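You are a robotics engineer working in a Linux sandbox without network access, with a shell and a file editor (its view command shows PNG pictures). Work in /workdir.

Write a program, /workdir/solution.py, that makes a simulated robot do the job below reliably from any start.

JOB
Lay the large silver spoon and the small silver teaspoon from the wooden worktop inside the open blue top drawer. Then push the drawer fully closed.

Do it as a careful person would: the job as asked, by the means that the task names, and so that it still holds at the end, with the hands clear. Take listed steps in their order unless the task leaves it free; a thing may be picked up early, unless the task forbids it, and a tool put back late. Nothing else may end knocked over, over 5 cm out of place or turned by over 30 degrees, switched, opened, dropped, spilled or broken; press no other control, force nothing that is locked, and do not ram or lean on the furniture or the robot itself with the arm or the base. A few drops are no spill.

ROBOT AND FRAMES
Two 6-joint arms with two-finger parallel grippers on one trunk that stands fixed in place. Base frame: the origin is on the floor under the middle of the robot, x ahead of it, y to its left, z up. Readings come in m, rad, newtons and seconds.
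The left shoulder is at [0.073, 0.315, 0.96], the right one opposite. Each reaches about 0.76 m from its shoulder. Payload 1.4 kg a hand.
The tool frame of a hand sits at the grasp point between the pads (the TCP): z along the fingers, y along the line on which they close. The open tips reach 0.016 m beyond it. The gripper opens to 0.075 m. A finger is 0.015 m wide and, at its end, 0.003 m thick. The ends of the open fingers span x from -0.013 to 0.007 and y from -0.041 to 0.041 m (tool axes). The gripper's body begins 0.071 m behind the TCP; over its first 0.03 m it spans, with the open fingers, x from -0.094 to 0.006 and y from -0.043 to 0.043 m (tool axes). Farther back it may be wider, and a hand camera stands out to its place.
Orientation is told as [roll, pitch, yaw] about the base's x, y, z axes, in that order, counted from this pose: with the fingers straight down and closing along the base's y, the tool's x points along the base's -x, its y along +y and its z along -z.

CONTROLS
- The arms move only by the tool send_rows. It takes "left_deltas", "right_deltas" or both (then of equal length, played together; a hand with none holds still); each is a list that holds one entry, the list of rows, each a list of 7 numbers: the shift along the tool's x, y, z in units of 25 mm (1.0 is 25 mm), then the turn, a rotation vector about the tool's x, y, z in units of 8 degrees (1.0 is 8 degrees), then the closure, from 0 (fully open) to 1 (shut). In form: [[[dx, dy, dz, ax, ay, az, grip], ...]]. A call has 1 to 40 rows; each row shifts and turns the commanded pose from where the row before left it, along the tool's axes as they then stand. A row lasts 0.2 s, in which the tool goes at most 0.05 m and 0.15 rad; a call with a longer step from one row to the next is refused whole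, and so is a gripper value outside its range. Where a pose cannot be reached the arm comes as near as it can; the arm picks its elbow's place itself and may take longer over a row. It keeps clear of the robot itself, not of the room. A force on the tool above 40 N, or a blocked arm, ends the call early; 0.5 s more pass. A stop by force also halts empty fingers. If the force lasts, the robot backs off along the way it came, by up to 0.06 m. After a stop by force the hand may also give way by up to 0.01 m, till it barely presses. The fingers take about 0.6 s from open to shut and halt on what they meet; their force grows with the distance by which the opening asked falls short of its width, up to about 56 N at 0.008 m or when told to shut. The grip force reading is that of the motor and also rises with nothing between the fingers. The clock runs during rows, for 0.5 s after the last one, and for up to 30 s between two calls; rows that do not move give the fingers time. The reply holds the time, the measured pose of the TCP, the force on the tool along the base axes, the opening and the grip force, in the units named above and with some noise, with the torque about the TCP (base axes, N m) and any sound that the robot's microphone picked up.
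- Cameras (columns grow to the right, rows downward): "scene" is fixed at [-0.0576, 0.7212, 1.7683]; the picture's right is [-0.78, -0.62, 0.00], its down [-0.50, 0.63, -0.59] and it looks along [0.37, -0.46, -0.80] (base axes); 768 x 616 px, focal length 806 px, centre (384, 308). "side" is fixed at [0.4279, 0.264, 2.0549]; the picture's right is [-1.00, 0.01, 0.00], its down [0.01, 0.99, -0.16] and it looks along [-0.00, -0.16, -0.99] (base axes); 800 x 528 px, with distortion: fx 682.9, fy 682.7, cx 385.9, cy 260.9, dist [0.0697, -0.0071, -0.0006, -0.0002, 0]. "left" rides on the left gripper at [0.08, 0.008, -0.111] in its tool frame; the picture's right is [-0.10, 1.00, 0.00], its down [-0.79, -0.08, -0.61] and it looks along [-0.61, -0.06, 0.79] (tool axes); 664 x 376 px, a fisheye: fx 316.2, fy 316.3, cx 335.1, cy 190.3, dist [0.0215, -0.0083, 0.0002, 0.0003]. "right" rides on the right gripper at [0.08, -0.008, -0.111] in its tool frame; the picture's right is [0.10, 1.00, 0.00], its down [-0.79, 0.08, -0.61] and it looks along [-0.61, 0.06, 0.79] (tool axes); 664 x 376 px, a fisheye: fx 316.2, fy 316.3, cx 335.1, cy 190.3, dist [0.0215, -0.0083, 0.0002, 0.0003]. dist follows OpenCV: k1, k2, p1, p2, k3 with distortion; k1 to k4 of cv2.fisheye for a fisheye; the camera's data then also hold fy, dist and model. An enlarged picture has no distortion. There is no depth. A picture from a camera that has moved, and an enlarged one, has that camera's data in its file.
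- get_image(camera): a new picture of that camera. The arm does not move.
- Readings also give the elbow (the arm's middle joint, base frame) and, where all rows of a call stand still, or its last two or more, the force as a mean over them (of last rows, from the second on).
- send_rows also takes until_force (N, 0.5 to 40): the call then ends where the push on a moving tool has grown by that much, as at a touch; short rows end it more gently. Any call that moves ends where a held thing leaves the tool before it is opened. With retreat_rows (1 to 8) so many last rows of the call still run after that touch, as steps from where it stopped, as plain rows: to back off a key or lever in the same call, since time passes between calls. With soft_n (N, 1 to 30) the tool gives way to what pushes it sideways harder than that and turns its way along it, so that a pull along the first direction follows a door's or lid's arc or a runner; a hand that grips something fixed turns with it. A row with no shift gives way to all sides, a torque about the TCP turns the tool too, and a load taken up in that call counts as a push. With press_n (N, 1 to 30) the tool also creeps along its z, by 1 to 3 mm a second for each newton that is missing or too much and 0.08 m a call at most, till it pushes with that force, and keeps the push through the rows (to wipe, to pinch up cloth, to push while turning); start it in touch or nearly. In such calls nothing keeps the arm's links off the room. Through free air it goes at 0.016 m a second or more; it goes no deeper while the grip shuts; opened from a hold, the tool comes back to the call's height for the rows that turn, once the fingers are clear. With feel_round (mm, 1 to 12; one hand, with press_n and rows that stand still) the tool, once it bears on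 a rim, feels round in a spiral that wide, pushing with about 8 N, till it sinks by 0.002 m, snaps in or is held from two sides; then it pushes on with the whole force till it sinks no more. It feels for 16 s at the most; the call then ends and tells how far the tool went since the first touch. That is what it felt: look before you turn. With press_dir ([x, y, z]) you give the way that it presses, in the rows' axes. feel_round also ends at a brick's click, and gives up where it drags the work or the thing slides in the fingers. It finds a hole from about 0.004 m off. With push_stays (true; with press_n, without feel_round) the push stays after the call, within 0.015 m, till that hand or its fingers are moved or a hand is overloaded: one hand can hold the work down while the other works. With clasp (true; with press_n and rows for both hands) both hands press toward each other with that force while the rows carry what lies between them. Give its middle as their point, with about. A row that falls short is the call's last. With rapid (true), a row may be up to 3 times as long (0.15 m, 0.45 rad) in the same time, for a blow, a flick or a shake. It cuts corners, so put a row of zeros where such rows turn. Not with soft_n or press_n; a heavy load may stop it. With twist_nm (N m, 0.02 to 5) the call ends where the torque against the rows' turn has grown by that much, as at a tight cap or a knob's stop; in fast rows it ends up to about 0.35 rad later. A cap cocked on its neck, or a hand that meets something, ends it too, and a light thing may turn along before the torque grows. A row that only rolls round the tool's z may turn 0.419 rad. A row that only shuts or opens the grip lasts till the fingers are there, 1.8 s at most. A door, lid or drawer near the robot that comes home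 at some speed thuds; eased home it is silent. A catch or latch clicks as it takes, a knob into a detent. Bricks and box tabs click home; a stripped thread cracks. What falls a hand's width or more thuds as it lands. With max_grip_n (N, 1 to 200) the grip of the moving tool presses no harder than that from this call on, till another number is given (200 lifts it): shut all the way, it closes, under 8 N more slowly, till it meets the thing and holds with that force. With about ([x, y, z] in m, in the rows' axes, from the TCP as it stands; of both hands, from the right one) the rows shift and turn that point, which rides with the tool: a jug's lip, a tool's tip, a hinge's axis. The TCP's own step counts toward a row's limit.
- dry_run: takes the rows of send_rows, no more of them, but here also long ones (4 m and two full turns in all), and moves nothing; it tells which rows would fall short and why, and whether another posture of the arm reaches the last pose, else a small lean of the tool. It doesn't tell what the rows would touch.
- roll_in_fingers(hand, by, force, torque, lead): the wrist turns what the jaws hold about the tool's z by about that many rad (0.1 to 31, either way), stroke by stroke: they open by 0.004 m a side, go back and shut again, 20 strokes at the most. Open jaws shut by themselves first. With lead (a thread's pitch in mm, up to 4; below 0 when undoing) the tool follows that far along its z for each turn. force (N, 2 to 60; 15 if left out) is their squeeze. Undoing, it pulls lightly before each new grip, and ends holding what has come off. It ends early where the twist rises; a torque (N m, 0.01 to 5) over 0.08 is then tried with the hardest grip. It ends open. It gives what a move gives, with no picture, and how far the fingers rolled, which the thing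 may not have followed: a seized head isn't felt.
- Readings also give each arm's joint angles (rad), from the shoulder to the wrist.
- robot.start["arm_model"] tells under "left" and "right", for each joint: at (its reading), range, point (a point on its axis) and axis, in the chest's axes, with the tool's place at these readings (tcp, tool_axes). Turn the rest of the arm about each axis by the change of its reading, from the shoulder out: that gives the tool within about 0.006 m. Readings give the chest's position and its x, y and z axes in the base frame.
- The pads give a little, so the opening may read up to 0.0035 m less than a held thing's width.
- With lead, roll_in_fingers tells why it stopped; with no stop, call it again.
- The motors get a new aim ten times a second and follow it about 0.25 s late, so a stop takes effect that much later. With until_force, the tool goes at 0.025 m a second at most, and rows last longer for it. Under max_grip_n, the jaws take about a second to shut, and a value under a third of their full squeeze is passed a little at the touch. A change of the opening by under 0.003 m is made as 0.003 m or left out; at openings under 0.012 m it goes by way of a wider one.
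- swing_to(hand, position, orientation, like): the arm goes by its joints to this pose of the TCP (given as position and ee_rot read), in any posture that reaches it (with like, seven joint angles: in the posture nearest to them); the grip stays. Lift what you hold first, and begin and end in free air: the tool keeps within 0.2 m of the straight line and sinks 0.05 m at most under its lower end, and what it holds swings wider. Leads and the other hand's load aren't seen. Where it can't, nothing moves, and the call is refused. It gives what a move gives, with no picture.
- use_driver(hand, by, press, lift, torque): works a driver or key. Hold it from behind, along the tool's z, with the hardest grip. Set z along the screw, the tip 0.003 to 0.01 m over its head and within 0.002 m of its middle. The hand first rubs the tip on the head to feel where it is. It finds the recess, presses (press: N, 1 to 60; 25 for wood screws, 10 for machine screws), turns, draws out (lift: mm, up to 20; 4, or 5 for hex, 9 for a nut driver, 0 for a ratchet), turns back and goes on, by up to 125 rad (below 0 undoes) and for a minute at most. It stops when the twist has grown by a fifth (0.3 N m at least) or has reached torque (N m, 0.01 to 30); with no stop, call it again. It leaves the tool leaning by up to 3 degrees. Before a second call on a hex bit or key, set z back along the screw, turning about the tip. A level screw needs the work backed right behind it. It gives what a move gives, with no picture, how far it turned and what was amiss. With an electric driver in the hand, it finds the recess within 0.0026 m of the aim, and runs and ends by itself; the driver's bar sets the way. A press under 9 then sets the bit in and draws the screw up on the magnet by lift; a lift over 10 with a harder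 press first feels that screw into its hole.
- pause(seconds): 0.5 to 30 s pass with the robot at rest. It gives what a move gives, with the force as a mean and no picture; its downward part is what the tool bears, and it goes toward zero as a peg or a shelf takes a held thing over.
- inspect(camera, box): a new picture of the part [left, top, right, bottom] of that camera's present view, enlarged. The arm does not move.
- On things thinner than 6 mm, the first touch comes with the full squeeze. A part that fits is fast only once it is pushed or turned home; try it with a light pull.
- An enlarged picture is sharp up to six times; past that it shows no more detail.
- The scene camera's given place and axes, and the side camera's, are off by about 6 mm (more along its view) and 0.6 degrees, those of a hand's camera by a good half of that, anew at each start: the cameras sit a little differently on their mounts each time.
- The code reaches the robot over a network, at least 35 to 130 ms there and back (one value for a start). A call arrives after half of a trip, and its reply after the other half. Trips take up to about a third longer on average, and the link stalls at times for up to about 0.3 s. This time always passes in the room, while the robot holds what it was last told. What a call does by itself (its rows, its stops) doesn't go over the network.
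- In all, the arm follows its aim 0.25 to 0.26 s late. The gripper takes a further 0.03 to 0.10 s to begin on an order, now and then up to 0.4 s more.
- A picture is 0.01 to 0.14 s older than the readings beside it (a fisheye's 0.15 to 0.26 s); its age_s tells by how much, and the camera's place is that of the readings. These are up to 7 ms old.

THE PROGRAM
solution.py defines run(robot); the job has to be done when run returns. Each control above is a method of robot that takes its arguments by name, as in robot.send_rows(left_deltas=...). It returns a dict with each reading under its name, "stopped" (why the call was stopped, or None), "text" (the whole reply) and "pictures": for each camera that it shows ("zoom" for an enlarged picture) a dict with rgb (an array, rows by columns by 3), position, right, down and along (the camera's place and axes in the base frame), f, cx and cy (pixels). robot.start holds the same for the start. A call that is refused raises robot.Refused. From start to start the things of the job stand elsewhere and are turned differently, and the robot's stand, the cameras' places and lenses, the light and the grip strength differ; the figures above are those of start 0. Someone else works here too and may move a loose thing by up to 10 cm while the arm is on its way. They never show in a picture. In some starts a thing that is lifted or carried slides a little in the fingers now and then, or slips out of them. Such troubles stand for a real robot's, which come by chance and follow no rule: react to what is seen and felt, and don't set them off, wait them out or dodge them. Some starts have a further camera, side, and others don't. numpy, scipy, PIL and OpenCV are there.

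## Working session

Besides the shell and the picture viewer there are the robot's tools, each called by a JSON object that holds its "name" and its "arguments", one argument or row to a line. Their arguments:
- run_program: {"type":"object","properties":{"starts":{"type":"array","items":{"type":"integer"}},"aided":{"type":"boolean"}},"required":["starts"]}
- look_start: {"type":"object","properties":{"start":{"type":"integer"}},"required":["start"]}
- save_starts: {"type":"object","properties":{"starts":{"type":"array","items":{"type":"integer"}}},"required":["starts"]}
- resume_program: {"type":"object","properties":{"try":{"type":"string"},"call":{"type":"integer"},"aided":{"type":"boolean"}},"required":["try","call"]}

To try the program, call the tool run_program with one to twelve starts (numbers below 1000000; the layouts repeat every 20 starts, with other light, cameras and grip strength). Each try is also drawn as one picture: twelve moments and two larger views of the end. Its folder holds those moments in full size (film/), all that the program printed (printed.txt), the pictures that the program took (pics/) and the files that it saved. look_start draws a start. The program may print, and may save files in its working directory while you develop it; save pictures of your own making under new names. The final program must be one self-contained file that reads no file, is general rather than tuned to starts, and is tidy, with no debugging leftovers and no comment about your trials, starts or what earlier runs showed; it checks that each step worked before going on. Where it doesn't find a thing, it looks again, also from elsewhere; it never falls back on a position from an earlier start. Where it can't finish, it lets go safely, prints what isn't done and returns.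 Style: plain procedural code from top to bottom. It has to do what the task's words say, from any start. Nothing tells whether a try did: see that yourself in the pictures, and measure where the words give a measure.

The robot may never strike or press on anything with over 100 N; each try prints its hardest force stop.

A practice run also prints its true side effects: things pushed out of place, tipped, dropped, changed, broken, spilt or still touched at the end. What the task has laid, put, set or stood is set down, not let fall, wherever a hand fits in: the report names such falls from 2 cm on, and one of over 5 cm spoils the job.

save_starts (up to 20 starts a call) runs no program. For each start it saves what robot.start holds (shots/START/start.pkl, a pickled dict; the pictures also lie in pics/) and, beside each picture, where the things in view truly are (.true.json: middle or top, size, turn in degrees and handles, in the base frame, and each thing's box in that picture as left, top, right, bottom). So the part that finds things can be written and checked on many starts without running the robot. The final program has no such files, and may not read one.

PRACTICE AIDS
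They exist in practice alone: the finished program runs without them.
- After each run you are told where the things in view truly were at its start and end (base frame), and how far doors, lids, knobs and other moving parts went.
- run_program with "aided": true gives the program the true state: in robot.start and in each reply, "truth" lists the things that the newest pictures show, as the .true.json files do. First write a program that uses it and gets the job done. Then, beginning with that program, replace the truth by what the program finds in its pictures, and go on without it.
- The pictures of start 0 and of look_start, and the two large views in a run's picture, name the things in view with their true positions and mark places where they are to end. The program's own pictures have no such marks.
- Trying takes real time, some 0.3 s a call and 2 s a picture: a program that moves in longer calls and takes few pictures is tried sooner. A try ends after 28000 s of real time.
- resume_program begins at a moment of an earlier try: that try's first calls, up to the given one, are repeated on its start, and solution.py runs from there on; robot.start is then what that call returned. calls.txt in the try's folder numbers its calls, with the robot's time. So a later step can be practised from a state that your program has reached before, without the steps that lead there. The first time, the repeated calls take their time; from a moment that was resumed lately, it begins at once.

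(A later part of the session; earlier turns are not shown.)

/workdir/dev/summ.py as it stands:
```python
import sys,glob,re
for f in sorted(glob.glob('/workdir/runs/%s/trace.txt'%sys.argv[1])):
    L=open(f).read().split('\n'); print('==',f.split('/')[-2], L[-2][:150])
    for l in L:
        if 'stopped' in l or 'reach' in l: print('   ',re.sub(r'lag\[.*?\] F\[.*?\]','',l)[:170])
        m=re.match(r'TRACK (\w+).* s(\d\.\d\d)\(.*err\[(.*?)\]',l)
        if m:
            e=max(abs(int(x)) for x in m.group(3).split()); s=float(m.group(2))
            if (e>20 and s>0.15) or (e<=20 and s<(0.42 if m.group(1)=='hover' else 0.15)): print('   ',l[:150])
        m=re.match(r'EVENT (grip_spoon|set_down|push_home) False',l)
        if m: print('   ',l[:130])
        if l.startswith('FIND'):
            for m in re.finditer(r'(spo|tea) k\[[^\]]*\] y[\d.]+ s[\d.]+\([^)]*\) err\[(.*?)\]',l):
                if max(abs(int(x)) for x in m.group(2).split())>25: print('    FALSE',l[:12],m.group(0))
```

```bash
cd /workdir && ls && ls dev dev/parts && wc -l dev/parts/* && python3 dev/summ.py '021*'
```

```text
dev
pics
runs
shots
solution.py
start0
dev:
a.png
b.png
build.sh
cam.py
data.py
ed.py
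footer_aided1.py
footer_data.py
footer_grip.py
footer_log.py
footer_rake.py
footer_rake2.py
footer_trace.py
footer_zoom.py
furn.py
ik.py
kin.py
kset.py
lib0.py
mont.py
overlay.py
parts
parts_ctx4
scene_0.png
scene_12.png
scene_16.png
scene_4.png
scene_8.png
side.png
sol.py
sol_lo.py
summ.py
t_carry.py
t_crop.py
t_det.py
t_dr.py
t_fall.py
t_find.py
t_find2.py
t_furn.py
t_guess.py
t_kit.py
t_lag.py
t_man.py
t_mount.py
t_one.py
t_open.py
t_plan.py
t_plan2.py
t_push.py
t_reach.py
t_show.py
t_tip.py
t_tr.py
views.pkl
views.py
vw.py

dev/parts:
00_head.py
10_cam.py
20_drawer.py
30_arm.py
35_handcam.py
40_spoon.py
50_plan.py
60_job.py
   36 dev/parts/00_head.py
   55 dev/parts/10_cam.py
  154 dev/parts/20_drawer.py
  222 dev/parts/30_arm.py
  105 dev/parts/35_handcam.py
  199 dev/parts/40_spoon.py
  233 dev/parts/50_plan.py
  264 dev/parts/60_job.py
 1268 total
== 021_start233 grip+ set_+ rake grip+ set_+ push+ calls 108 t 207.6
== 021_start249 grip+ set_+ rake grip+ set_- grip+ set_+ push+ calls 119 t 244.6
      #71 set_down<g<lay_spoon<work_on_spoon t143 p[0.6268, 0.1736, 0.9648]  o0.0000 g45 stopped in row 7 (left hand): the held thing left the tool; the commanded pose is now
    EVENT set_down False o0.0000 spo k[ 18 -86 768] y359 t0 tea k[-219   96  918] y201 t176
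    FALSE FIND top spo spo k[-207  100  906] y210.2 s0.42(0.57 0.55 0.30) err[ 100 -274]
== 021_start250 grip+ set_+ rake rake rake grip- grip+ set_+ push+ calls 146 t 291.3
    TRACK hover tea k[-194   26  914] y337.8 s0.38(0.53 0.56 0.24) err[-3  1] 0.1 step [-0.1  2.  -1.1] tip [-0.26 -1.49 36.5 ]
    TRACK hover spo k[-216   91  915] y331.3 s0.41(0.48 0.55 0.30) err[-1 -6] -3.5 step [ 1.4 -1.2  1.8] tip [ 0.32 -2.5  30.28]
    FALSE FIND top spo spo k[-251   58  929] y324.6 s0.46(0.60 0.59 0.34) err[ 31 -21]
    TRACK hover spo k[-249   63  931] y325.7 s0.18(0.28 0.19 0.12) err[ 29 -16] -4.0 step [-1.7  5.1  1.7] tip [-0.25 -3.98 36.26]
    EVENT grip_spoon False o0.0261 spo k[-264   92  919] y330 t17 tea k[-12 -89 767] y1 t0
    TRACK hover spo k[-257   78  916] y325.8 s0.12(0.37 0.20 0.04) err[14 -7] -3.9 step [0.6 1.4 1.1] tip [-0.26 -1.62 29.56]
    TRACK touch spo k[-262   79  908] y327.0 s0.13(0.06 0.18 0.11) err[  9 -10] -2.7 step [-5.  -2.1  0.9] tip [-0.24  2.77  4.69]
== 021_start252 grip+ set_+ rake rake grip+ set_+ push+ calls 109 t 231.8
    TRACK hover spo k[-35  74 909] y192.7 s0.21(0.03 0.34 0.21) err[-48   8] 3.8 step [ 5.6  5.9 -2.1] tip [ 0.3  -6.73 38.67]
    TRACK hover spo k[-235   71  914] y189.6 s0.32(0.60 0.67 0.15) err[2 2] 2.7 step [-4.1  3.1 -0.1] tip [-0.25 -3.01 33.47]
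== 021_start253 grip- grip+ set_+ rake grip+ set_+ push+ calls 115 t 237.6
    EVENT grip_spoon False o0.0263 spo k[-62  47 919] y353 t14 tea k[-115  140  917] y183 t0
    TRACK hover spo k[-64  46 902] y354.9 s0.34(0.43 0.58 0.22) err[-2 -1] 2.4 step [-2.6  0.1 -3.5] tip [-0.25  0.32 30.66]
    TRACK touch spo k[-63  47 899] y355.4 s0.13(0.32 0.35 0.04) err[-2  0] 2.9 step [0.5 1.2 0.2] tip [-0.26 -1.77  5.74]
    TRACK hover tea k[-186   60  907] y179.5 s0.19(0.63 0.67 0.04) err[-2  4] -2.0 step [-1.4  1.8  0.5] tip [-0.25 -1.97 25.86]
== 021_start255 grip+ set_+ grip+ set_- set_+ rake grip+ set_+ push+ calls 132 t 254.8
    TRACK hover tea k[-135   -3  907] y179.1 s0.39(0.32 0.36 0.42) err[-3 -1] -1.1 step [-2.   1.1  0.7] tip [-0.19 -1.71 25.14]
      #56 lift<set_down<g<lay_spoon t103 p[0.639, 0.1147, 0.9741]  o0.0014 g59 left hand out of reach, approached as far as the arm can: row 4 (row 4: the arm is stretched; s
    EVENT set_down False o0.0014 spo k[  12 -126  768] y357 t0 tea k[-136   -6  968] y178 t83
    TRACK hover tea k[-142   -2  911] y166.9 s0.39(0.42 0.45 0.33) err[9 3] 1.7 step [ 3.5 -1.6 -0.8] tip [ 0.33  3.84 26.13]
    TRACK hover tea k[-267   79  912] y168.2 s0.34(0.42 0.55 0.22) err[-2 -1] 2.0 step [-5.7 -2.6 -0.3] tip [-0.21  2.24 27.85]
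== 021_start256 grip+ set_+ rake grip+ set_- grip+ set_+ push+ calls 116 t 244.3
    TRACK hover spo k[-213   81  911] y176.2 s0.08(0.68 0.69 0.00) err[2 1] 2.1 step [-4.  -1.7 -1.8] tip [-0.22  1.93 33.41]
    TRACK hover spo k[-211   81  910] y176.5 s0.08(0.67 0.69 0.00) err[0 1] 2.4 step [-1.7  0.1 -1.1] tip [-0.24 -0.83 36.07]
      #71 lift<set_down<g<lay_spoon t145 p[0.5849, 0.2133, 0.9782]  o0.0000 g40 stopped in row 6 (left hand): the held thing left the tool; the commanded pose is now the meas
    EVENT set_down False o0.0000 spo k[-205   87  919] y163 t4 tea k[ -35 -124  767] y0 t5
== 021_start257 rake grip+ set_- grip- grip+ set_+ rake grip+ set_- grip+ set_+ push+ calls 175 t 345.4
    TRACK hover tea k[-305  111  920] y275.5 s0.30(0.35 0.42 0.21) err[ 6 -4] -1.9 step [-3.6 -0.9  2.4] tip [-0.21  0.43 26.85]
      #47 lift<set_down<g<lay_spoon t92 p[0.6058, 0.3522, 0.9788]  o0.0000 g40 stopped in row 6 (left hand): the held thing left the tool; the commanded pose is now the measu
    EVENT set_down False o0.0000 spo k[-35  90 919] y8 t0 tea k[-302  125  917] y285 t5
    EVENT grip_spoon False o0.0201 spo k[-35  90 919] y8 t0 tea k[-385  159  917] y279 t13
    TRACK hover tea k[-389  162  913] y282.1 s0.32(0.65 0.63 0.14) err[-3 -3] 2.7 step [-2.7 -1.   2.7] tip [-0.24  2.78 32.19]
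      #129 lift<set_down<g<lay_spoon t248 p[0.5963, 0.2446, 0.9763]  o0.0000 g38 stopped in row 6 (left hand): the held thing left the tool; the commanded pose is now the mea
    EVENT set_down False o0.0000 spo k[-198   65  919] y6 t17 tea k[-116 -123  767] y217 t13
    FALSE FIND top tea tea k[-199   65  924] y4.1 s0.55(0.55 0.67 0.48) err[-70 193]
    TRACK hover spo k[-200   66  915] y3.9 s0.37(0.52 0.64 0.22) err[-3  2] -2.5 step [-1.1 -0.4  0.9] tip [-0.26 -1.47 25.05]
== 021_start259 grip- grip+ set_+ rake grip+ set_+ push+ calls 114 t 235.3
    EVENT grip_spoon False o0.0196 spo k[-60  23 919] y188 t0 tea k[-74 103 917] y184 t0
    TRACK hover tea k[-193   89  918] y210.8 s0.08(0.67 0.65 -0.04) err[-1  1] 3.2 step [-3.1  3.1  0.7] tip [-0.23 -1.7  27.72]
== 021_start263 grip+ set_+ grip+ set_+ push+ calls 80 t 174.7
== 021_start269 grip+ set_+ rake grip+ set_+ push+ calls 96 t 206.1
    TRACK hover tea k[-234   58  918] y186.5 s0.39(0.52 0.65 0.25) err[0 3] 2.5 step [-3.9  4.1  2.2] tip [-0.23 -4.17 23.61]
== 021_start271 grip- grip+ set_+ rake grip+ set_+ push+ calls 106 t 223.2
    TRACK hover spo k[-210  141  916] y2.2 s0.17(-0.00 0.29 0.19) err[-73  -4] -0.2 step [-1.2 12.2  0.1] tip [ -0.26 -13.27  30.88]
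    EVENT grip_spoon False o0.0264 spo k[-137  148  919] y2 t0 tea k[-135    2  917] y179 t0
    TRACK hover tea k[-135    0  914] y180.8 s0.08(0.00 0.00 0.58) err[0 2] 1.4 step [-2.   1.1  0.3] tip [ 0.38 -0.97 23.39]
    TRACK hover tea k[-286   56  913] y184.8 s0.34(0.60 0.60 0.18) err[3 4] 3.4 step [-3.4  3.9 -2.1] tip [-0.23 -3.83 42.13]
```

```bash
cd /workdir && cat dev/parts/00_head* dev/parts/10_cam* dev/parts/20_drawer*
```

```text
"""Lay the spoon and the teaspoon from the worktop in the open drawer, then push it shut.

The left arm does the work. A fixed camera finds the drawer, the hand's camera finds the
spoons and guides each grasp, and every height is taken by touch. A spoon that lies too far
away to be gripped is first drawn nearer with the fingertips.

The "kitchen frame" has its origin under the worktop's front edge at the drawer's middle:
u runs to the right along the edge, v into the worktop, z up from the floor. Lengths are in m.
"""
import re
from types import SimpleNamespace

import cv2
import numpy as np
from scipy.optimize import minimize
from scipy.spatial.transform import Rotation

UP = np.array([0.0, 0.0, 1.0])

WORKTOP_Z, WORKTOP_UNDER_Z = 0.91, 0.87
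DRAWER_FLOOR_Z, DRAWER_WALL_Z = 0.76, 0.842
FRONT_FOOT_Z, FRONT_TOP_Z = 0.725, 0.867
FRONT_HALF, INSIDE_HALF = 0.298, 0.2615
SHUT_V = 0.038      # the drawer's face lies this far under the worktop when it is shut

# Boxes (low corner, high corner, kitchen frame) that the arm keeps out of: the cabinets and
# the side wall, and the parts of the worktop on which other things stand.
WALLS = np.array([
    [[-2.0, SHUT_V, 0.0], [0.35, 0.62, WORKTOP_UNDER_Z]],
    [[0.35, -2.0, 0.0], [1.0, 1.0, 3.0]],
])
CLUTTER = np.array([
    [[-0.39, 0.265, WORKTOP_Z], [0.35, 0.62, 1.11]],
    [[0.09, 0.06, WORKTOP_Z], [0.35, 0.62, 1.18]],
    [[-0.15, 0.185, WORKTOP_Z], [-0.04, 0.3, 0.932]],
])

# ---------------------------------------------------------------- general helpers

def combinations(*values):
    return [grid.ravel() for grid in np.meshgrid(*values, indexing="ij")]


def climb(merit, start, steps):
    """The nearest peak of a function and its height."""
    simplex = start + np.vstack([np.zeros(len(steps)), np.diag(steps)])
    result = minimize(lambda values: -merit(values), start, method="Nelder-Mead",
                      options=dict(initial_simplex=simplex, xatol=2e-4, fatol=1e-3, maxfev=300))
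    return result.x, -result.fun


# ---------------------------------------------------------------- cameras

def camera_axes(cam):
    return np.array([cam["right"], cam["down"], cam["along"]], float)


def project(cam, points):
    """Pixels at which a camera shows points of the base frame."""
    x, y, z = np.moveaxis((points - cam["position"]) @ camera_axes(cam).T, -1, 0)
    if cam.get("model") == "fisheye":
        radius = np.hypot(x, y) + 1e-12
        angle = np.arctan2(radius, z)
        scale = angle * np.polyval([*cam["dist"][::-1], 1.0], angle ** 2) / radius
        x, y = x * scale, y * scale
    else:
        z = np.maximum(z, 1e-3)
        x, y = x / z, y / z
        if "dist" in cam:
            k1, k2, _, _, k3 = cam["dist"]
            scale = np.polyval([k3, k2, k1, 1.0], np.minimum(x * x + y * y, 2.0))
            x, y = x * scale, y * scale
    return np.stack([cam["cx"] + cam["f"] * x, cam["cy"] + cam.get("fy", cam["f"]) * y], -1)


def sample(cam, image, points):
    """Values of an image of that camera at points of the base frame; 0 outside of it."""
    pixels = project(cam, points).astype(np.float32)
    values = cv2.remap(image, pixels.reshape(len(pixels), -1, 2), None, cv2.INTER_LINEAR)
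    return values.reshape(pixels.shape[:-1] + image.shape[2:])


def level_axes(yaw):
    """Rows: the level direction at that yaw, the one to its left, and up."""
    c, s = np.cos(yaw), np.sin(yaw)
    return np.array([[c, s, 0.0], [-s, c, 0.0], [0.0, 0.0, 1.0]])


def log_colour(rgb, blur):
    return np.log(cv2.GaussianBlur(rgb.astype(np.float32), (0, 0), blur) + 12.0)


# ---------------------------------------------------------------- finding the drawer

def furniture(front):
    """Boxes (low corner, high corner) in the kitchen frame, with the drawer's face at v = front."""
    wall = INSIDE_HALF + 0.015
    return np.array([
        [[-2.0, 0.0, WORKTOP_UNDER_Z], [0.345, 0.62, WORKTOP_Z]],
        [[-FRONT_HALF, front, FRONT_FOOT_Z], [FRONT_HALF, front + 0.019, FRONT_TOP_Z]],
        [[-wall, front + 0.019, 0.748], [-INSIDE_HALF, front + 0.5, DRAWER_WALL_Z]],
        [[INSIDE_HALF, front + 0.019, 0.748], [wall, front + 0.5, DRAWER_WALL_Z]],
        [[-0.1, front - 0.041, 0.790], [0.1, front - 0.029, 0.802]],
        [[-wall, front + 0.019, 0.748], [wall, front + 0.033, DRAWER_WALL_Z]],
        [[-wall, front + 0.019, 0.748], [wall, front + 0.5, DRAWER_FLOOR_Z]],
    ])


def make_kitchen(x, y, yaw, front):
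    return SimpleNamespace(origin=np.array([x, y, 0.0]), yaw=yaw, axes=level_axes(yaw), front=front)


def to_base(kitchen, points):
    return kitchen.origin + np.asarray(points, float) @ kitchen.axes


def to_kitchen(kitchen, points):
    return (points - kitchen.origin) @ kitchen.axes.T


def guess_kitchens(cam):
    """Likeliest places where a wooden edge, a pale gap and a blue strip run side by side."""
    colour = log_colour(cam["rgb"], 0.8)
    warmth = colour[..., 0] - colour[..., 2]
    warmth -= np.percentile(warmth, 35)
    wood, blue = np.clip((warmth - 0.15) / 0.25, 0, 1), np.clip((-warmth - 0.15) / 0.25, 0, 1)
    pale = (1 - wood - blue) * np.clip(cam["rgb"].max(2) / 60.0, 0, 1)
    kinds = np.dstack([wood, blue, pale]).astype(np.float32)
    cell, middle = 0.007, np.array([0.4, 0.15, 0.0])
    steps = np.arange(-0.8, 0.8, cell)
    u, v = np.meshgrid(steps, steps)
    gaps = np.arange(round(0.15 / cell), round(0.44 / cell))

    def band(image, half, near, far):
        size = (round(2 * half / cell), round((far - near) / cell))
        mean = cv2.blur(np.ascontiguousarray(image), size, borderType=cv2.BORDER_CONSTANT)
        return np.roll(mean, -round((near + far) / 2 / cell), 0)

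    guesses = []
    for yaw in np.radians(np.arange(-180, 180, 3)):
        axes = level_axes(yaw)
        grid = middle + np.stack([u, v, 0 * u], -1) @ axes
        low = sample(cam, kinds, grid + UP * FRONT_TOP_Z)
        high = sample(cam, kinds, grid + UP * WORKTOP_Z)
        rim = np.where((v > (cam["position"] - middle) @ axes[1])[..., None], low, high)
        edge = (band(rim[..., 0], 0.3, 0, 0.021) + band(high[..., 0], 0.3, 0.01, 0.07)
                - 2 * band(rim[..., 0], 0.3, -0.028, 0) - 2 * band(rim[..., 0], 0.3, -0.14, 0))
        edge[(grid @ axes[1] < 0.25) | (np.linalg.norm(grid, axis=2) > 1.0)] = -9
        front = (2 * band(low[..., 1], FRONT_HALF, 0, 0.021) - band(low[..., 1], 0.24, 0.028, 0.049)
                 + band(low[..., 2], 0.24, 0.028, 0.15))
        fronts = np.stack([np.roll(front, gap, 0) for gap in gaps])
        total = edge + fronts.max(0)
        at = np.unravel_index(total.argmax(), total.shape)
        guesses.append((total[at], *grid[at][:2], yaw, -cell * gaps[fronts[(..., *at)].argmax()]))
    guesses = np.array(guesses)
    score = guesses[:, 0]
    peaks = guesses[(score >= np.roll(score, 1)) & (score > np.roll(score, -1))]
    return peaks[np.argsort(-peaks[:, 0])[:2]]


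def in_sight(points, eye, front):
    """Whether no furniture stands between points and an eye (all in the kitchen frame)."""
    boxes = np.vstack([furniture(front), [[[-2, SHUT_V, 0], [0.32, 0.6, WORKTOP_UNDER_Z]]]])
    points, eye = points[..., None, None, :], eye[..., None, None, :]
    reach = (boxes + [[0.001], [-0.001]] - points) / (eye - points)
    enter, leave = reach.min(-2).max(-1), reach.max(-2).min(-1)
    return ~np.any((enter < leave) & (leave > 0), -1)


def furniture_edges(front, eye):
    """Points on the furniture's edges that can be seen from eye, their directions, and
    whether they slide with the drawer (all in the kitchen frame)."""
    points, directions, slides = [], [], []
    for index, box in enumerate(furniture(front)[:5]):
        low, high = np.maximum(box[0], [-0.6, -1, 0]), np.minimum(box[1], [1, 0.25, 1])
        for axis in range(3):
            for corner in ((0, 0), (0, 1), (1, 0), (1, 1)):
                start = np.where(np.insert(corner, axis, 0), high, low)
                spacing = 0.02 if axis == 0 else 0.008
                for along in np.arange(low[axis] + 0.004, high[axis], spacing):
                    points.append(np.where(np.arange(3) == axis, along, start))
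                    directions.append(np.eye(3)[axis])
                    slides.append(index > 0)
    seen = in_sight(np.array(points), eye, front)
    return np.array(points)[seen], np.array(directions)[seen], np.array(slides)[seen]


def edge_maps(cam, spread):
    """For each of 12 directions, how clearly the picture has an edge that runs that way."""
    colour = log_colour(cam["rgb"], 0.8)
    gx, gy = (cv2.Sobel(colour, cv2.CV_32F, *order) / 8 for order in ((1, 0), (0, 1)))
    maps = []
    for angle in np.arange(12) * np.pi / 12:
        across = np.abs(gy * np.cos(angle) - gx * np.sin(angle)).max(2)
        along = np.abs(gx * np.cos(angle) + gy * np.sin(angle)).max(2)
        strength = np.maximum(across - 2.5 * along, 0) * cam.get("mask", 1)
        strength = cv2.GaussianBlur((strength / (strength + 0.03)).astype(np.float32), (0, 0), spread)
        maps.append(strength - cv2.GaussianBlur(strength, (0, 0), 12))
    return np.array(maps)


def fit_kitchen(cam, start, u_range, v_range):
    """Lay the furniture's edges on the picture, near a first guess: how well they fit, and where."""
    coarse, fine = edge_maps(cam, 2.5), edge_maps(cam, 1.0)
    points, directions, slides = furniture_edges(start.front, to_kitchen(start, cam["position"]))

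    def agreement(change, maps):
        du, dv, turn, slide, dz = change
        axes = level_axes(start.yaw + turn)
        world = to_base(start, [du, dv, dz]) + (points + np.outer(slides, [0, slide, 0])) @ axes
        pixels = project(cam, world)
        run = project(cam, world + 0.005 * directions @ axes) - pixels
        way = np.round(np.arctan2(run[:, 1], run[:, 0]) * 12 / np.pi).astype(int) % 12
        x, y = np.round(pixels).astype(int).T
        shown = (x >= 0) & (y >= 0) & (x < maps.shape[2]) & (y < maps.shape[1])
        return maps[way[shown], y[shown], x[shown]].sum() / len(points) - (dz / 0.15) ** 2

    def refine(change):
        for maps, step in ((coarse, 0.008), (fine, 0.003)):
            change, score = climb(lambda change: agreement(change, maps), change, step * np.array([1, 1, 2, 1, 1]))
        return score, change

    tries = np.transpose(combinations(np.arange(-u_range, u_range, 0.007), np.arange(-v_range, v_range, 0.007),
                                      [-0.02, 0, 0.02], [0, 0.008], [0]))
    tries = sorted(tries, key=lambda change: -agreement(change, coarse))
    score, (du, dv, turn, slide, _) = max(map(refine, tries[:60:6]), key=lambda fit: fit[0])
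    return score, make_kitchen(*to_base(start, [du, dv, 0])[:2], start.yaw + turn, start.front + slide)


def edge_shows(cam, kitchen):
    """Whether a picture has wood just behind the worktop's edge and none in the drawer before it."""
    colour = log_colour(cam["rgb"], 0.8)
    image = np.dstack([colour[..., 0] - colour[..., 2], cam["mask"]])
    warmth = []
    for v, z in (([0.02, 0.04], WORKTOP_Z), ([-0.06, -0.04], WORKTOP_UNDER_Z)):
        values = sample(cam, image, to_base(kitchen, np.transpose(combinations(np.linspace(-0.25, 0.25, 50), v, [z]))))
        seen = values[values[:, 1] > 0.98, 0]
        warmth.append(np.median(seen) if len(seen) > 10 else np.nan)
    return warmth[0] - warmth[1] > 0.2


def find_kitchen(cam):
    """The kitchen's place as one picture shows it."""
    fits = [fit_kitchen(cam, make_kitchen(*guess[1:]), 0.28, 0.014) for guess in guess_kitchens(cam)]
    return max(fits, key=lambda fit: fit[0])[1]
```

```bash
cd /workdir && cat dev/parts/30_arm.py dev/parts/35_handcam.py
```

```text
# ---------------------------------------------------------------- the arm's geometry

ARM_BASE = np.array([0.06, 0.30, 0.96])
SHOULDER_OUT, UPPER_ARM, FOREARM, FOREARM_KINK, WRIST_LINK = 0.02, 0.264, 0.2523, 0.2402, 0.074
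WRIST_TO_TCP = np.array([0.044, 0.0, 0.1662])
JOINT_LOW = np.array([-2.583, -1.536, 0.035, -1.536, 0.035, -2.059])
JOINT_HIGH = np.array([3.019, 2.059, 3.054, 1.536, 3.107, 2.059])
TOOL_DOWN = np.diag([-1.0, 1.0, -1.0])
FINGER_TIP = np.array([0.0, 0.0, 0.016])
CAMERA_BALL = np.array([0.088, 0.009, -0.121, 0.015])
FULL_OPENING = 0.075
TRUNK_BOX = np.array([[[-0.08, -0.45, 0.82], [0.17, 0.45, 0.87]]])


def tool_rotation(heading, lean, roll=0.0):
    """Tool axes (columns) with the fingers leaning from straight down towards the heading."""
    angles = np.stack(np.broadcast_arrays(heading, roll, -np.asarray(lean)), -1)
    turn = Rotation.from_euler("ZXY", angles.reshape(-1, 3)).as_matrix()
    return turn.reshape(angles.shape[:-1] + (3, 3)) @ TOOL_DOWN


def level(heading):
    return np.stack([np.cos(heading), np.sin(heading), np.zeros_like(heading)], -1)


def joints_for(position, rotation):
    """Joint angles for tool poses, and whether each lies well within the arm's range."""
    x, y, z = np.moveaxis(rotation, -1, 0)
    wrist = position - rotation @ WRIST_TO_TCP - ARM_BASE
    azimuth = np.arctan2(wrist[..., 1], wrist[..., 0])
    out, side = level(azimuth), level(azimuth + np.pi / 2)
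    pitch = np.arctan2((z * out).sum(-1), z[..., 2]) % (2 * np.pi)
    radius = np.hypot(wrist[..., 0], wrist[..., 1]) - SHOULDER_OUT - WRIST_LINK * np.sin(pitch)
    height = wrist[..., 2] - WRIST_LINK * np.cos(pitch)
    span = np.hypot(radius, height)
    bend = np.arccos(np.clip((span ** 2 - UPPER_ARM ** 2 - FOREARM ** 2) / (2 * UPPER_ARM * FOREARM), -1, 1))
    shoulder = np.arctan2(radius, height) - np.arctan2(FOREARM * np.sin(bend), UPPER_ARM + FOREARM * np.cos(bend))
    elbow = bend + FOREARM_KINK
    hinge = np.sin(pitch)[..., None] * UP - np.cos(pitch)[..., None] * out
    joints = np.stack([-azimuth, shoulder, elbow, pitch - shoulder - elbow,
                       np.pi / 2 + np.arcsin(np.clip((z * side).sum(-1), -1, 1)),
                       np.arctan2(-(y * hinge).sum(-1), -(x * hinge).sum(-1))], -1)
    in_range = np.all((joints > JOINT_LOW + 0.06) & (joints < JOINT_HIGH - 0.06), -1)
    return joints, in_range & (span < UPPER_ARM + FOREARM - 0.006) & (np.abs(joints[..., 4] - np.pi / 2) < 1.2)


def arm_pose(joints):
    """Tool position and axes, elbow, wrist and wrist motor for joint angles."""
    turn, shoulder, elbow, pitch, sway, roll = np.moveaxis(joints, -1, 0)
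    out, side = level(-turn), level(np.pi / 2 - turn)

    def link(angle):
        return np.sin(angle)[..., None] * out + np.cos(angle)[..., None] * UP

    elbow_at = ARM_BASE + SHOULDER_OUT * out + UPPER_ARM * link(shoulder)
    wrist_at = elbow_at + FOREARM * link(shoulder + elbow - FOREARM_KINK)
    hand, hinge = link(shoulder + elbow + pitch), link(shoulder + elbow + pitch - np.pi / 2)
    sway, roll = sway[..., None], roll[..., None]
    z, y = np.sin(sway) * hand - np.cos(sway) * side, np.sin(sway) * side + np.cos(sway) * hand
    rotation = np.stack([-np.cos(roll) * hinge - np.sin(roll) * y, np.cos(roll) * y - np.sin(roll) * hinge, z], -1)
    centre = wrist_at + WRIST_LINK * hand
    return centre + rotation @ WRIST_TO_TCP, rotation, elbow_at, wrist_at, centre + 0.06 * hinge


def arm_balls(joints, opening):
    """Centres and radii of balls that cover the arm, all but the last 3 cm of the fingers."""
    position, rotation, elbow, wrist, motor = arm_pose(joints)
    finger = [(-0.035, 0.004, -0.028, 0.012), (-0.008, 0.004, -0.04, 0.012), (-0.055, 0.008, -0.048, 0.014),
              (-0.076, 0.010, -0.066, 0.014), (-0.03, 0.012, -0.062, 0.014)]
    hand = [(x, side * (opening / 2 + y), z, radius) for x, y, z, radius in finger for side in (-1, 1)]
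    hand += [(x, y, -0.086, 0.016) for x in (-0.08, -0.044, -0.008) for y in (-0.034, 0.034)]
    hand += [(-0.044, 0, -0.12, 0.033), (-0.044, 0, -0.166, 0.035), (0.04, 0.005, -0.121, 0.008), CAMERA_BALL]
    hand = np.array(hand)
    links = [motor] + [wrist + share * (elbow - wrist) for share in (0, 0.25, 0.5, 0.75, 1)]
    centres = np.concatenate([position[..., None, :] + hand[:, :3] @ np.swapaxes(rotation, -1, -2),
                              np.stack(links, -2)], -2)
    return centres, np.concatenate([hand[:, 3], np.full(len(links), 0.042)])


def box_distance(points, boxes):
    """Distance from each point to the nearest box; negative inside."""
    nearest = np.inf
    for low, high in boxes:
        beyond = np.maximum(low - points, points - high)
        distance = np.linalg.norm(np.maximum(beyond, 0), axis=-1) + np.minimum(beyond.max(-1), 0)
        nearest = np.minimum(nearest, distance)
    return nearest


def clearance(kitchen, joints, opening):
    """Least distance between the arm and the room (but for the drawer's floor) or the trunk."""
    centres, radii = arm_balls(joints, opening)
    boxes = np.vstack([furniture(kitchen.front)[:-1], WALLS, CLUTTER])
    distance = np.minimum(box_distance(to_kitchen(kitchen, centres), boxes), box_distance(centres, TRUNK_BOX))
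    return (distance - radii).min(-1)


def azimuth_of(point):
    """The direction in which a point lies from the arm's base."""
    return np.arctan2(point[..., 1] - ARM_BASE[1], point[..., 0] - ARM_BASE[0])


# ---------------------------------------------------------------- moving

def tool_pose(reading):
    rotation = Rotation.from_euler("xyz", reading["left_ee_rot"]).as_matrix() @ TOOL_DOWN
    return np.array(reading["left_position"]), rotation


def make_arm(robot):
    """The left arm: its newest reading, the pose and closure that it was last told, the turn
    from the told to the true tool, and the estimates of its camera's place on the mount."""
    position, rotation = tool_pose(robot.start)
    return SimpleNamespace(robot=robot, reading=robot.start, position=position, rotation=rotation,
                           grip=0.0, twist=np.eye(3), mounts=[])


def read_position(arm):
    return tool_pose(arm.reading)[0]


def within_reach(arm, position, rotation):
    """Whether the true tool can be brought to these poses."""
    return joints_for(position, arm.twist.T @ rotation)[1]


def send(arm, rows):
    """Play rows. If the robot ends them early, go on from where it stands and return False."""
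    for first in range(0, len(rows), 40):
        arm.reading = arm.robot.send_rows(left_deltas=[rows[first:first + 40]])
        shortfalls = re.findall(r"short by (\d+\.\d+) m", arm.reading["text"])
        if arm.reading["stopped"] or any(float(short) > 0.002 for short in shortfalls):
            arm.position, arm.rotation = tool_pose(arm.reading)
            return False
    return True


def follow(arm, poses, speed=0.15, rest=0):
    """Go through tool poses in straight lines, then stand for some rows."""
    rows = []
    for position, rotation in poses:
        offset, turn = position - arm.position, Rotation.from_matrix(arm.rotation.T @ rotation).as_rotvec()
        count = max(1, int(np.ceil(max(np.linalg.norm(offset) / (0.2 * speed), np.linalg.norm(turn) / 0.12))))
        for index in range(count):
            axes = arm.rotation @ Rotation.from_rotvec(turn * index / count).as_matrix()
            step = np.concatenate([offset @ axes / 0.025, np.degrees(turn) / 8]) / count
            rows.append([*step.tolist(), arm.grip])
        arm.position, arm.rotation = np.array(position), rotation
    return send(arm, rows + [[0.0] * 6 + [arm.grip]] * rest)


def shift(arm, offset, speed=0.1, rest=0):
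    return follow(arm, [(arm.position + offset, arm.rotation)], speed, rest)


def settle_at(arm, position, rotation):
    """Bring the true tool over a position and no lower than it, making up for the wrist's
    error and the joints' give."""
    arrived = follow(arm, [(position, arm.twist.T @ rotation)], speed=0.1, rest=1)
    for _ in range(4):
        miss = position - read_position(arm)
        miss[2] = miss[2] / 2 if miss[2] > 0.01 else 0.0
        if not arrived or (abs(miss @ rotation[:, 1]) < 0.0012 and np.linalg.norm(miss) < 0.004):
            break
        arrived = shift(arm, np.clip(0.8 * miss, -0.01, 0.01), speed=0.015, rest=1)
    return arrived


def set_opening(arm, opening):
    grip = float(np.clip(1 - opening / FULL_OPENING, 0, 1))
    if grip != arm.grip:
        arm.grip = grip
        follow(arm, [], rest=4)


def holding(arm):
    return arm.grip == 1 and arm.reading["left_opening"] > 0.0008


def joint_steps(stops):
    """Small steps of the joint angles from the first of some postures through the others."""
    return np.vstack([np.linspace(start, end, int(np.abs(end - start).max() / 0.07) + 2)[1:]
                      for start, end in zip(stops, stops[1:])])


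def joint_path(stops):
    """The tool's poses along those steps."""
    return list(zip(*arm_pose(joint_steps(stops))[:2]))


def folded(azimuth):
    """Joint angles with the hand drawn in high above the trunk."""
    return np.array([-azimuth, -0.35, 1.75, 1.25, np.pi / 2, 0.0])


def travel(arm, kitchen, goal):
    """Go to joint angles through free air, folding the arm on the way if need be."""
    start = joints_for(arm.position, arm.rotation)[0]
    routes = [[start, goal], [start, folded(-start[0]), goal], [start, folded(-goal[0]), goal],
              [start, folded(-start[0]), folded(-goal[0]), goal]]

    def room(route):
        steps = joint_steps(route)
        position, rotation = arm_pose(steps)[:2]
        tips = box_distance(to_kitchen(kitchen, position + rotation @ FINGER_TIP), furniture(kitchen.front))
        return round(min(clearance(kitchen, steps, FULL_OPENING).min(), tips.min() - 0.01, 0.04), 2)

    return follow(arm, joint_path(max(routes, key=room)), speed=0.22, rest=1)


def lower_to_touch(arm, expected):
    """Lower the tool in steps until it stays behind its command; the higher above the expected
    height, the farther behind. False if nothing bears it down to a little under that height."""
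    height = read_position(arm)[2]
    while min(height, arm.position[2] + 0.02) > expected - 0.03:
        if not shift(arm, -0.01 * UP, speed=0.025):
            return False
        before, height = height, read_position(arm)[2]
        if before - height < 0.003 and height - arm.position[2] > np.clip(height - expected - 0.005, 0.008, 0.03):
            return True
    return False


# ---------------------------------------------------------------- the hand's camera

# A finger's outline as the hand's camera sees it, in tool axes, y counted from its pad.
FINGER_OUTLINE = np.array([[-0.0423, 0.0, -0.045], [-0.0118, 0.0, 0.0032], [0.006, 0.0003, 0.017],
                           [0.006, 0.0038, 0.0163], [0.006, 0.0085, -0.0101], [0.006, 0.0233, -0.045]])


def finger_points(points, opening, side):
    return (np.asarray(points) + [0, opening / 2, 0]) * [1, side, 1]


def mount_error(cam, position, rotation, opening):
    """How far the camera sits from its given place, in tool axes, going by the dark fingers."""
    brightness = log_colour(cam["rgb"], 0.8).mean(2)
    corners = np.arange(len(FINGER_OUTLINE))
    outline = np.transpose([np.interp(np.linspace(0, corners[-1], 41), corners, axis) for axis in FINGER_OUTLINE.T])

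    def contrast(error, gap):
        total = 0.0
        for side in (-1, 1):
            pixels = project(cam, position + (finger_points(outline, opening, side) - error) @ rotation.T)
            outward = side * np.gradient(pixels, axis=0)[:, ::-1] * [1, -1]
            outward *= gap / np.linalg.norm(outward, axis=1)[:, None]
            outer, inner = cv2.remap(brightness, np.float32([pixels + outward, pixels - outward]), None, cv2.INTER_LINEAR)
            total += np.tanh((outer - inner) / 0.6).mean()
        return total

    steps = np.arange(-0.01, 0.0101, 0.002)
    error = max(np.transpose(combinations(steps, steps, [-0.005, 0, 0.005])), key=lambda error: contrast(error, 2.5))
    return climb(lambda error: contrast(error, 1.2), error, [0.002] * 3)[0]


def hand_mask(cam, position, rotation, opening):
    """1 where the picture shows the room, 0 where the hand or the lens's rim hides it."""
    height, width = cam["rgb"].shape[:2]
    columns, rows = np.meshgrid(np.arange(width) - cam["cx"], np.arange(height) - cam["cy"])
    mask = (np.hypot(columns, rows) < 1.1 * cam["f"]).astype(np.uint8)
    root = [[0.006, 0.028, -0.06], [0.006, 0.015, -0.074], [-0.09, 0.0, -0.074]]
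    parts = [finger_points([*FINGER_OUTLINE, *root], opening, side) for side in (-1, 1)]
    parts.append([[x, y, z] for x in (0.006, -0.09) for y in (-0.046, 0.046) for z in (-0.064, -0.13)])
    for part in parts:
        corners = project(cam, position + np.array(part) @ rotation.T)
        cv2.fillConvexPoly(mask, cv2.convexHull(np.round(corners).astype(np.int32)), 0)
    return cv2.erode(mask, np.ones((5, 5), np.uint8))


def sight_lines(cam, pixels):
    """Unit vectors along which the hand's camera sees pixels."""
    matrix = np.array([[cam["f"], 0, cam["cx"]], [0, cam["fy"], cam["cy"]], [0, 0, 1]])
    flat = cv2.fisheye.undistortPoints(np.float64(pixels).reshape(-1, 1, 2), matrix, np.float64(cam["dist"]))
    lines = np.insert(flat.reshape(-1, 2), 2, 1, axis=1) @ camera_axes(cam)
    return (lines / np.linalg.norm(lines, axis=1)[:, None]).reshape(np.shape(pixels)[:-1] + (3,))


def wrist_error(cam, kitchen):
    """The turn from the hand's read orientation to its true one: it makes the straight
    lines of the picture run along the kitchen's axes."""
    grey = (60 * log_colour(cam["rgb"], 0.5).mean(2) - 140).clip(0, 255).astype(np.uint8)
    found = cv2.createLineSegmentDetector(quant=1.0).detect(grey)[0]
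    ends = np.zeros((0, 2, 2)) if found is None else found.reshape(-1, 2, 2)
    x, y = ends.mean(1).astype(int).T
    ends = ends[(np.linalg.norm(ends[:, 0] - ends[:, 1], axis=1) > 12) & (cam["mask"][y, x] > 0)]
    if len(ends) < 10:
        return np.eye(3)
    first, last = np.moveaxis(sight_lines(cam, ends), 1, 0)
    length = np.linalg.norm(first - last, axis=1)
    normal, middle = np.cross(first, last) / length[:, None], (first + last) / 2

    def cost(turn, spread):
        axes = Rotation.from_rotvec(-turn).apply(kitchen.axes)
        miss = (normal @ axes.T) ** 2 / (1.05 - (middle @ axes.T) ** 2)
        width = spread ** 2 + (0.001 / length) ** 2
        return 0.05 * (turn @ turn) / 0.07 ** 2 - (length * np.exp(-miss.min(1) / (2 * width))).sum()

    turn = np.zeros(3)
    for spread in (0.06, 0.03, 0.012):
        turn = minimize(cost, turn, args=(spread,)).x
    return Rotation.from_rotvec(turn).as_matrix()


def true_view(cam, position, rotation, opening, mount, kitchen):
    """A hand's picture with its camera put right, a mask, and the tool's pose as it shows it."""
    cam = {**cam, "position": cam["position"] + rotation @ mount}
    cam["mask"] = hand_mask(cam, position, rotation, opening)
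    turn = wrist_error(cam, kitchen)
    axes = {name: turn @ cam[name] for name in ("right", "down", "along")}
    return {**cam, **axes, "position": position + turn @ (cam["position"] - position),
            "tool": (position, turn @ rotation)}


def take_picture(robot, camera):
    return robot.get_image(camera=camera)["pictures"][camera]


def look(arm, kitchen):
    """Take a picture from the hand, and learn from it how the true tool is turned."""
    cam = take_picture(arm.robot, "left")
    hand = (*tool_pose(arm.reading), arm.reading["left_opening"])
    if arm.grip < 1:
        arm.mounts.append(mount_error(cam, *hand))
    view = true_view(cam, *hand, np.median(arm.mounts, 0), kitchen)
    arm.twist = view["tool"][1] @ arm.rotation.T
    return view
```

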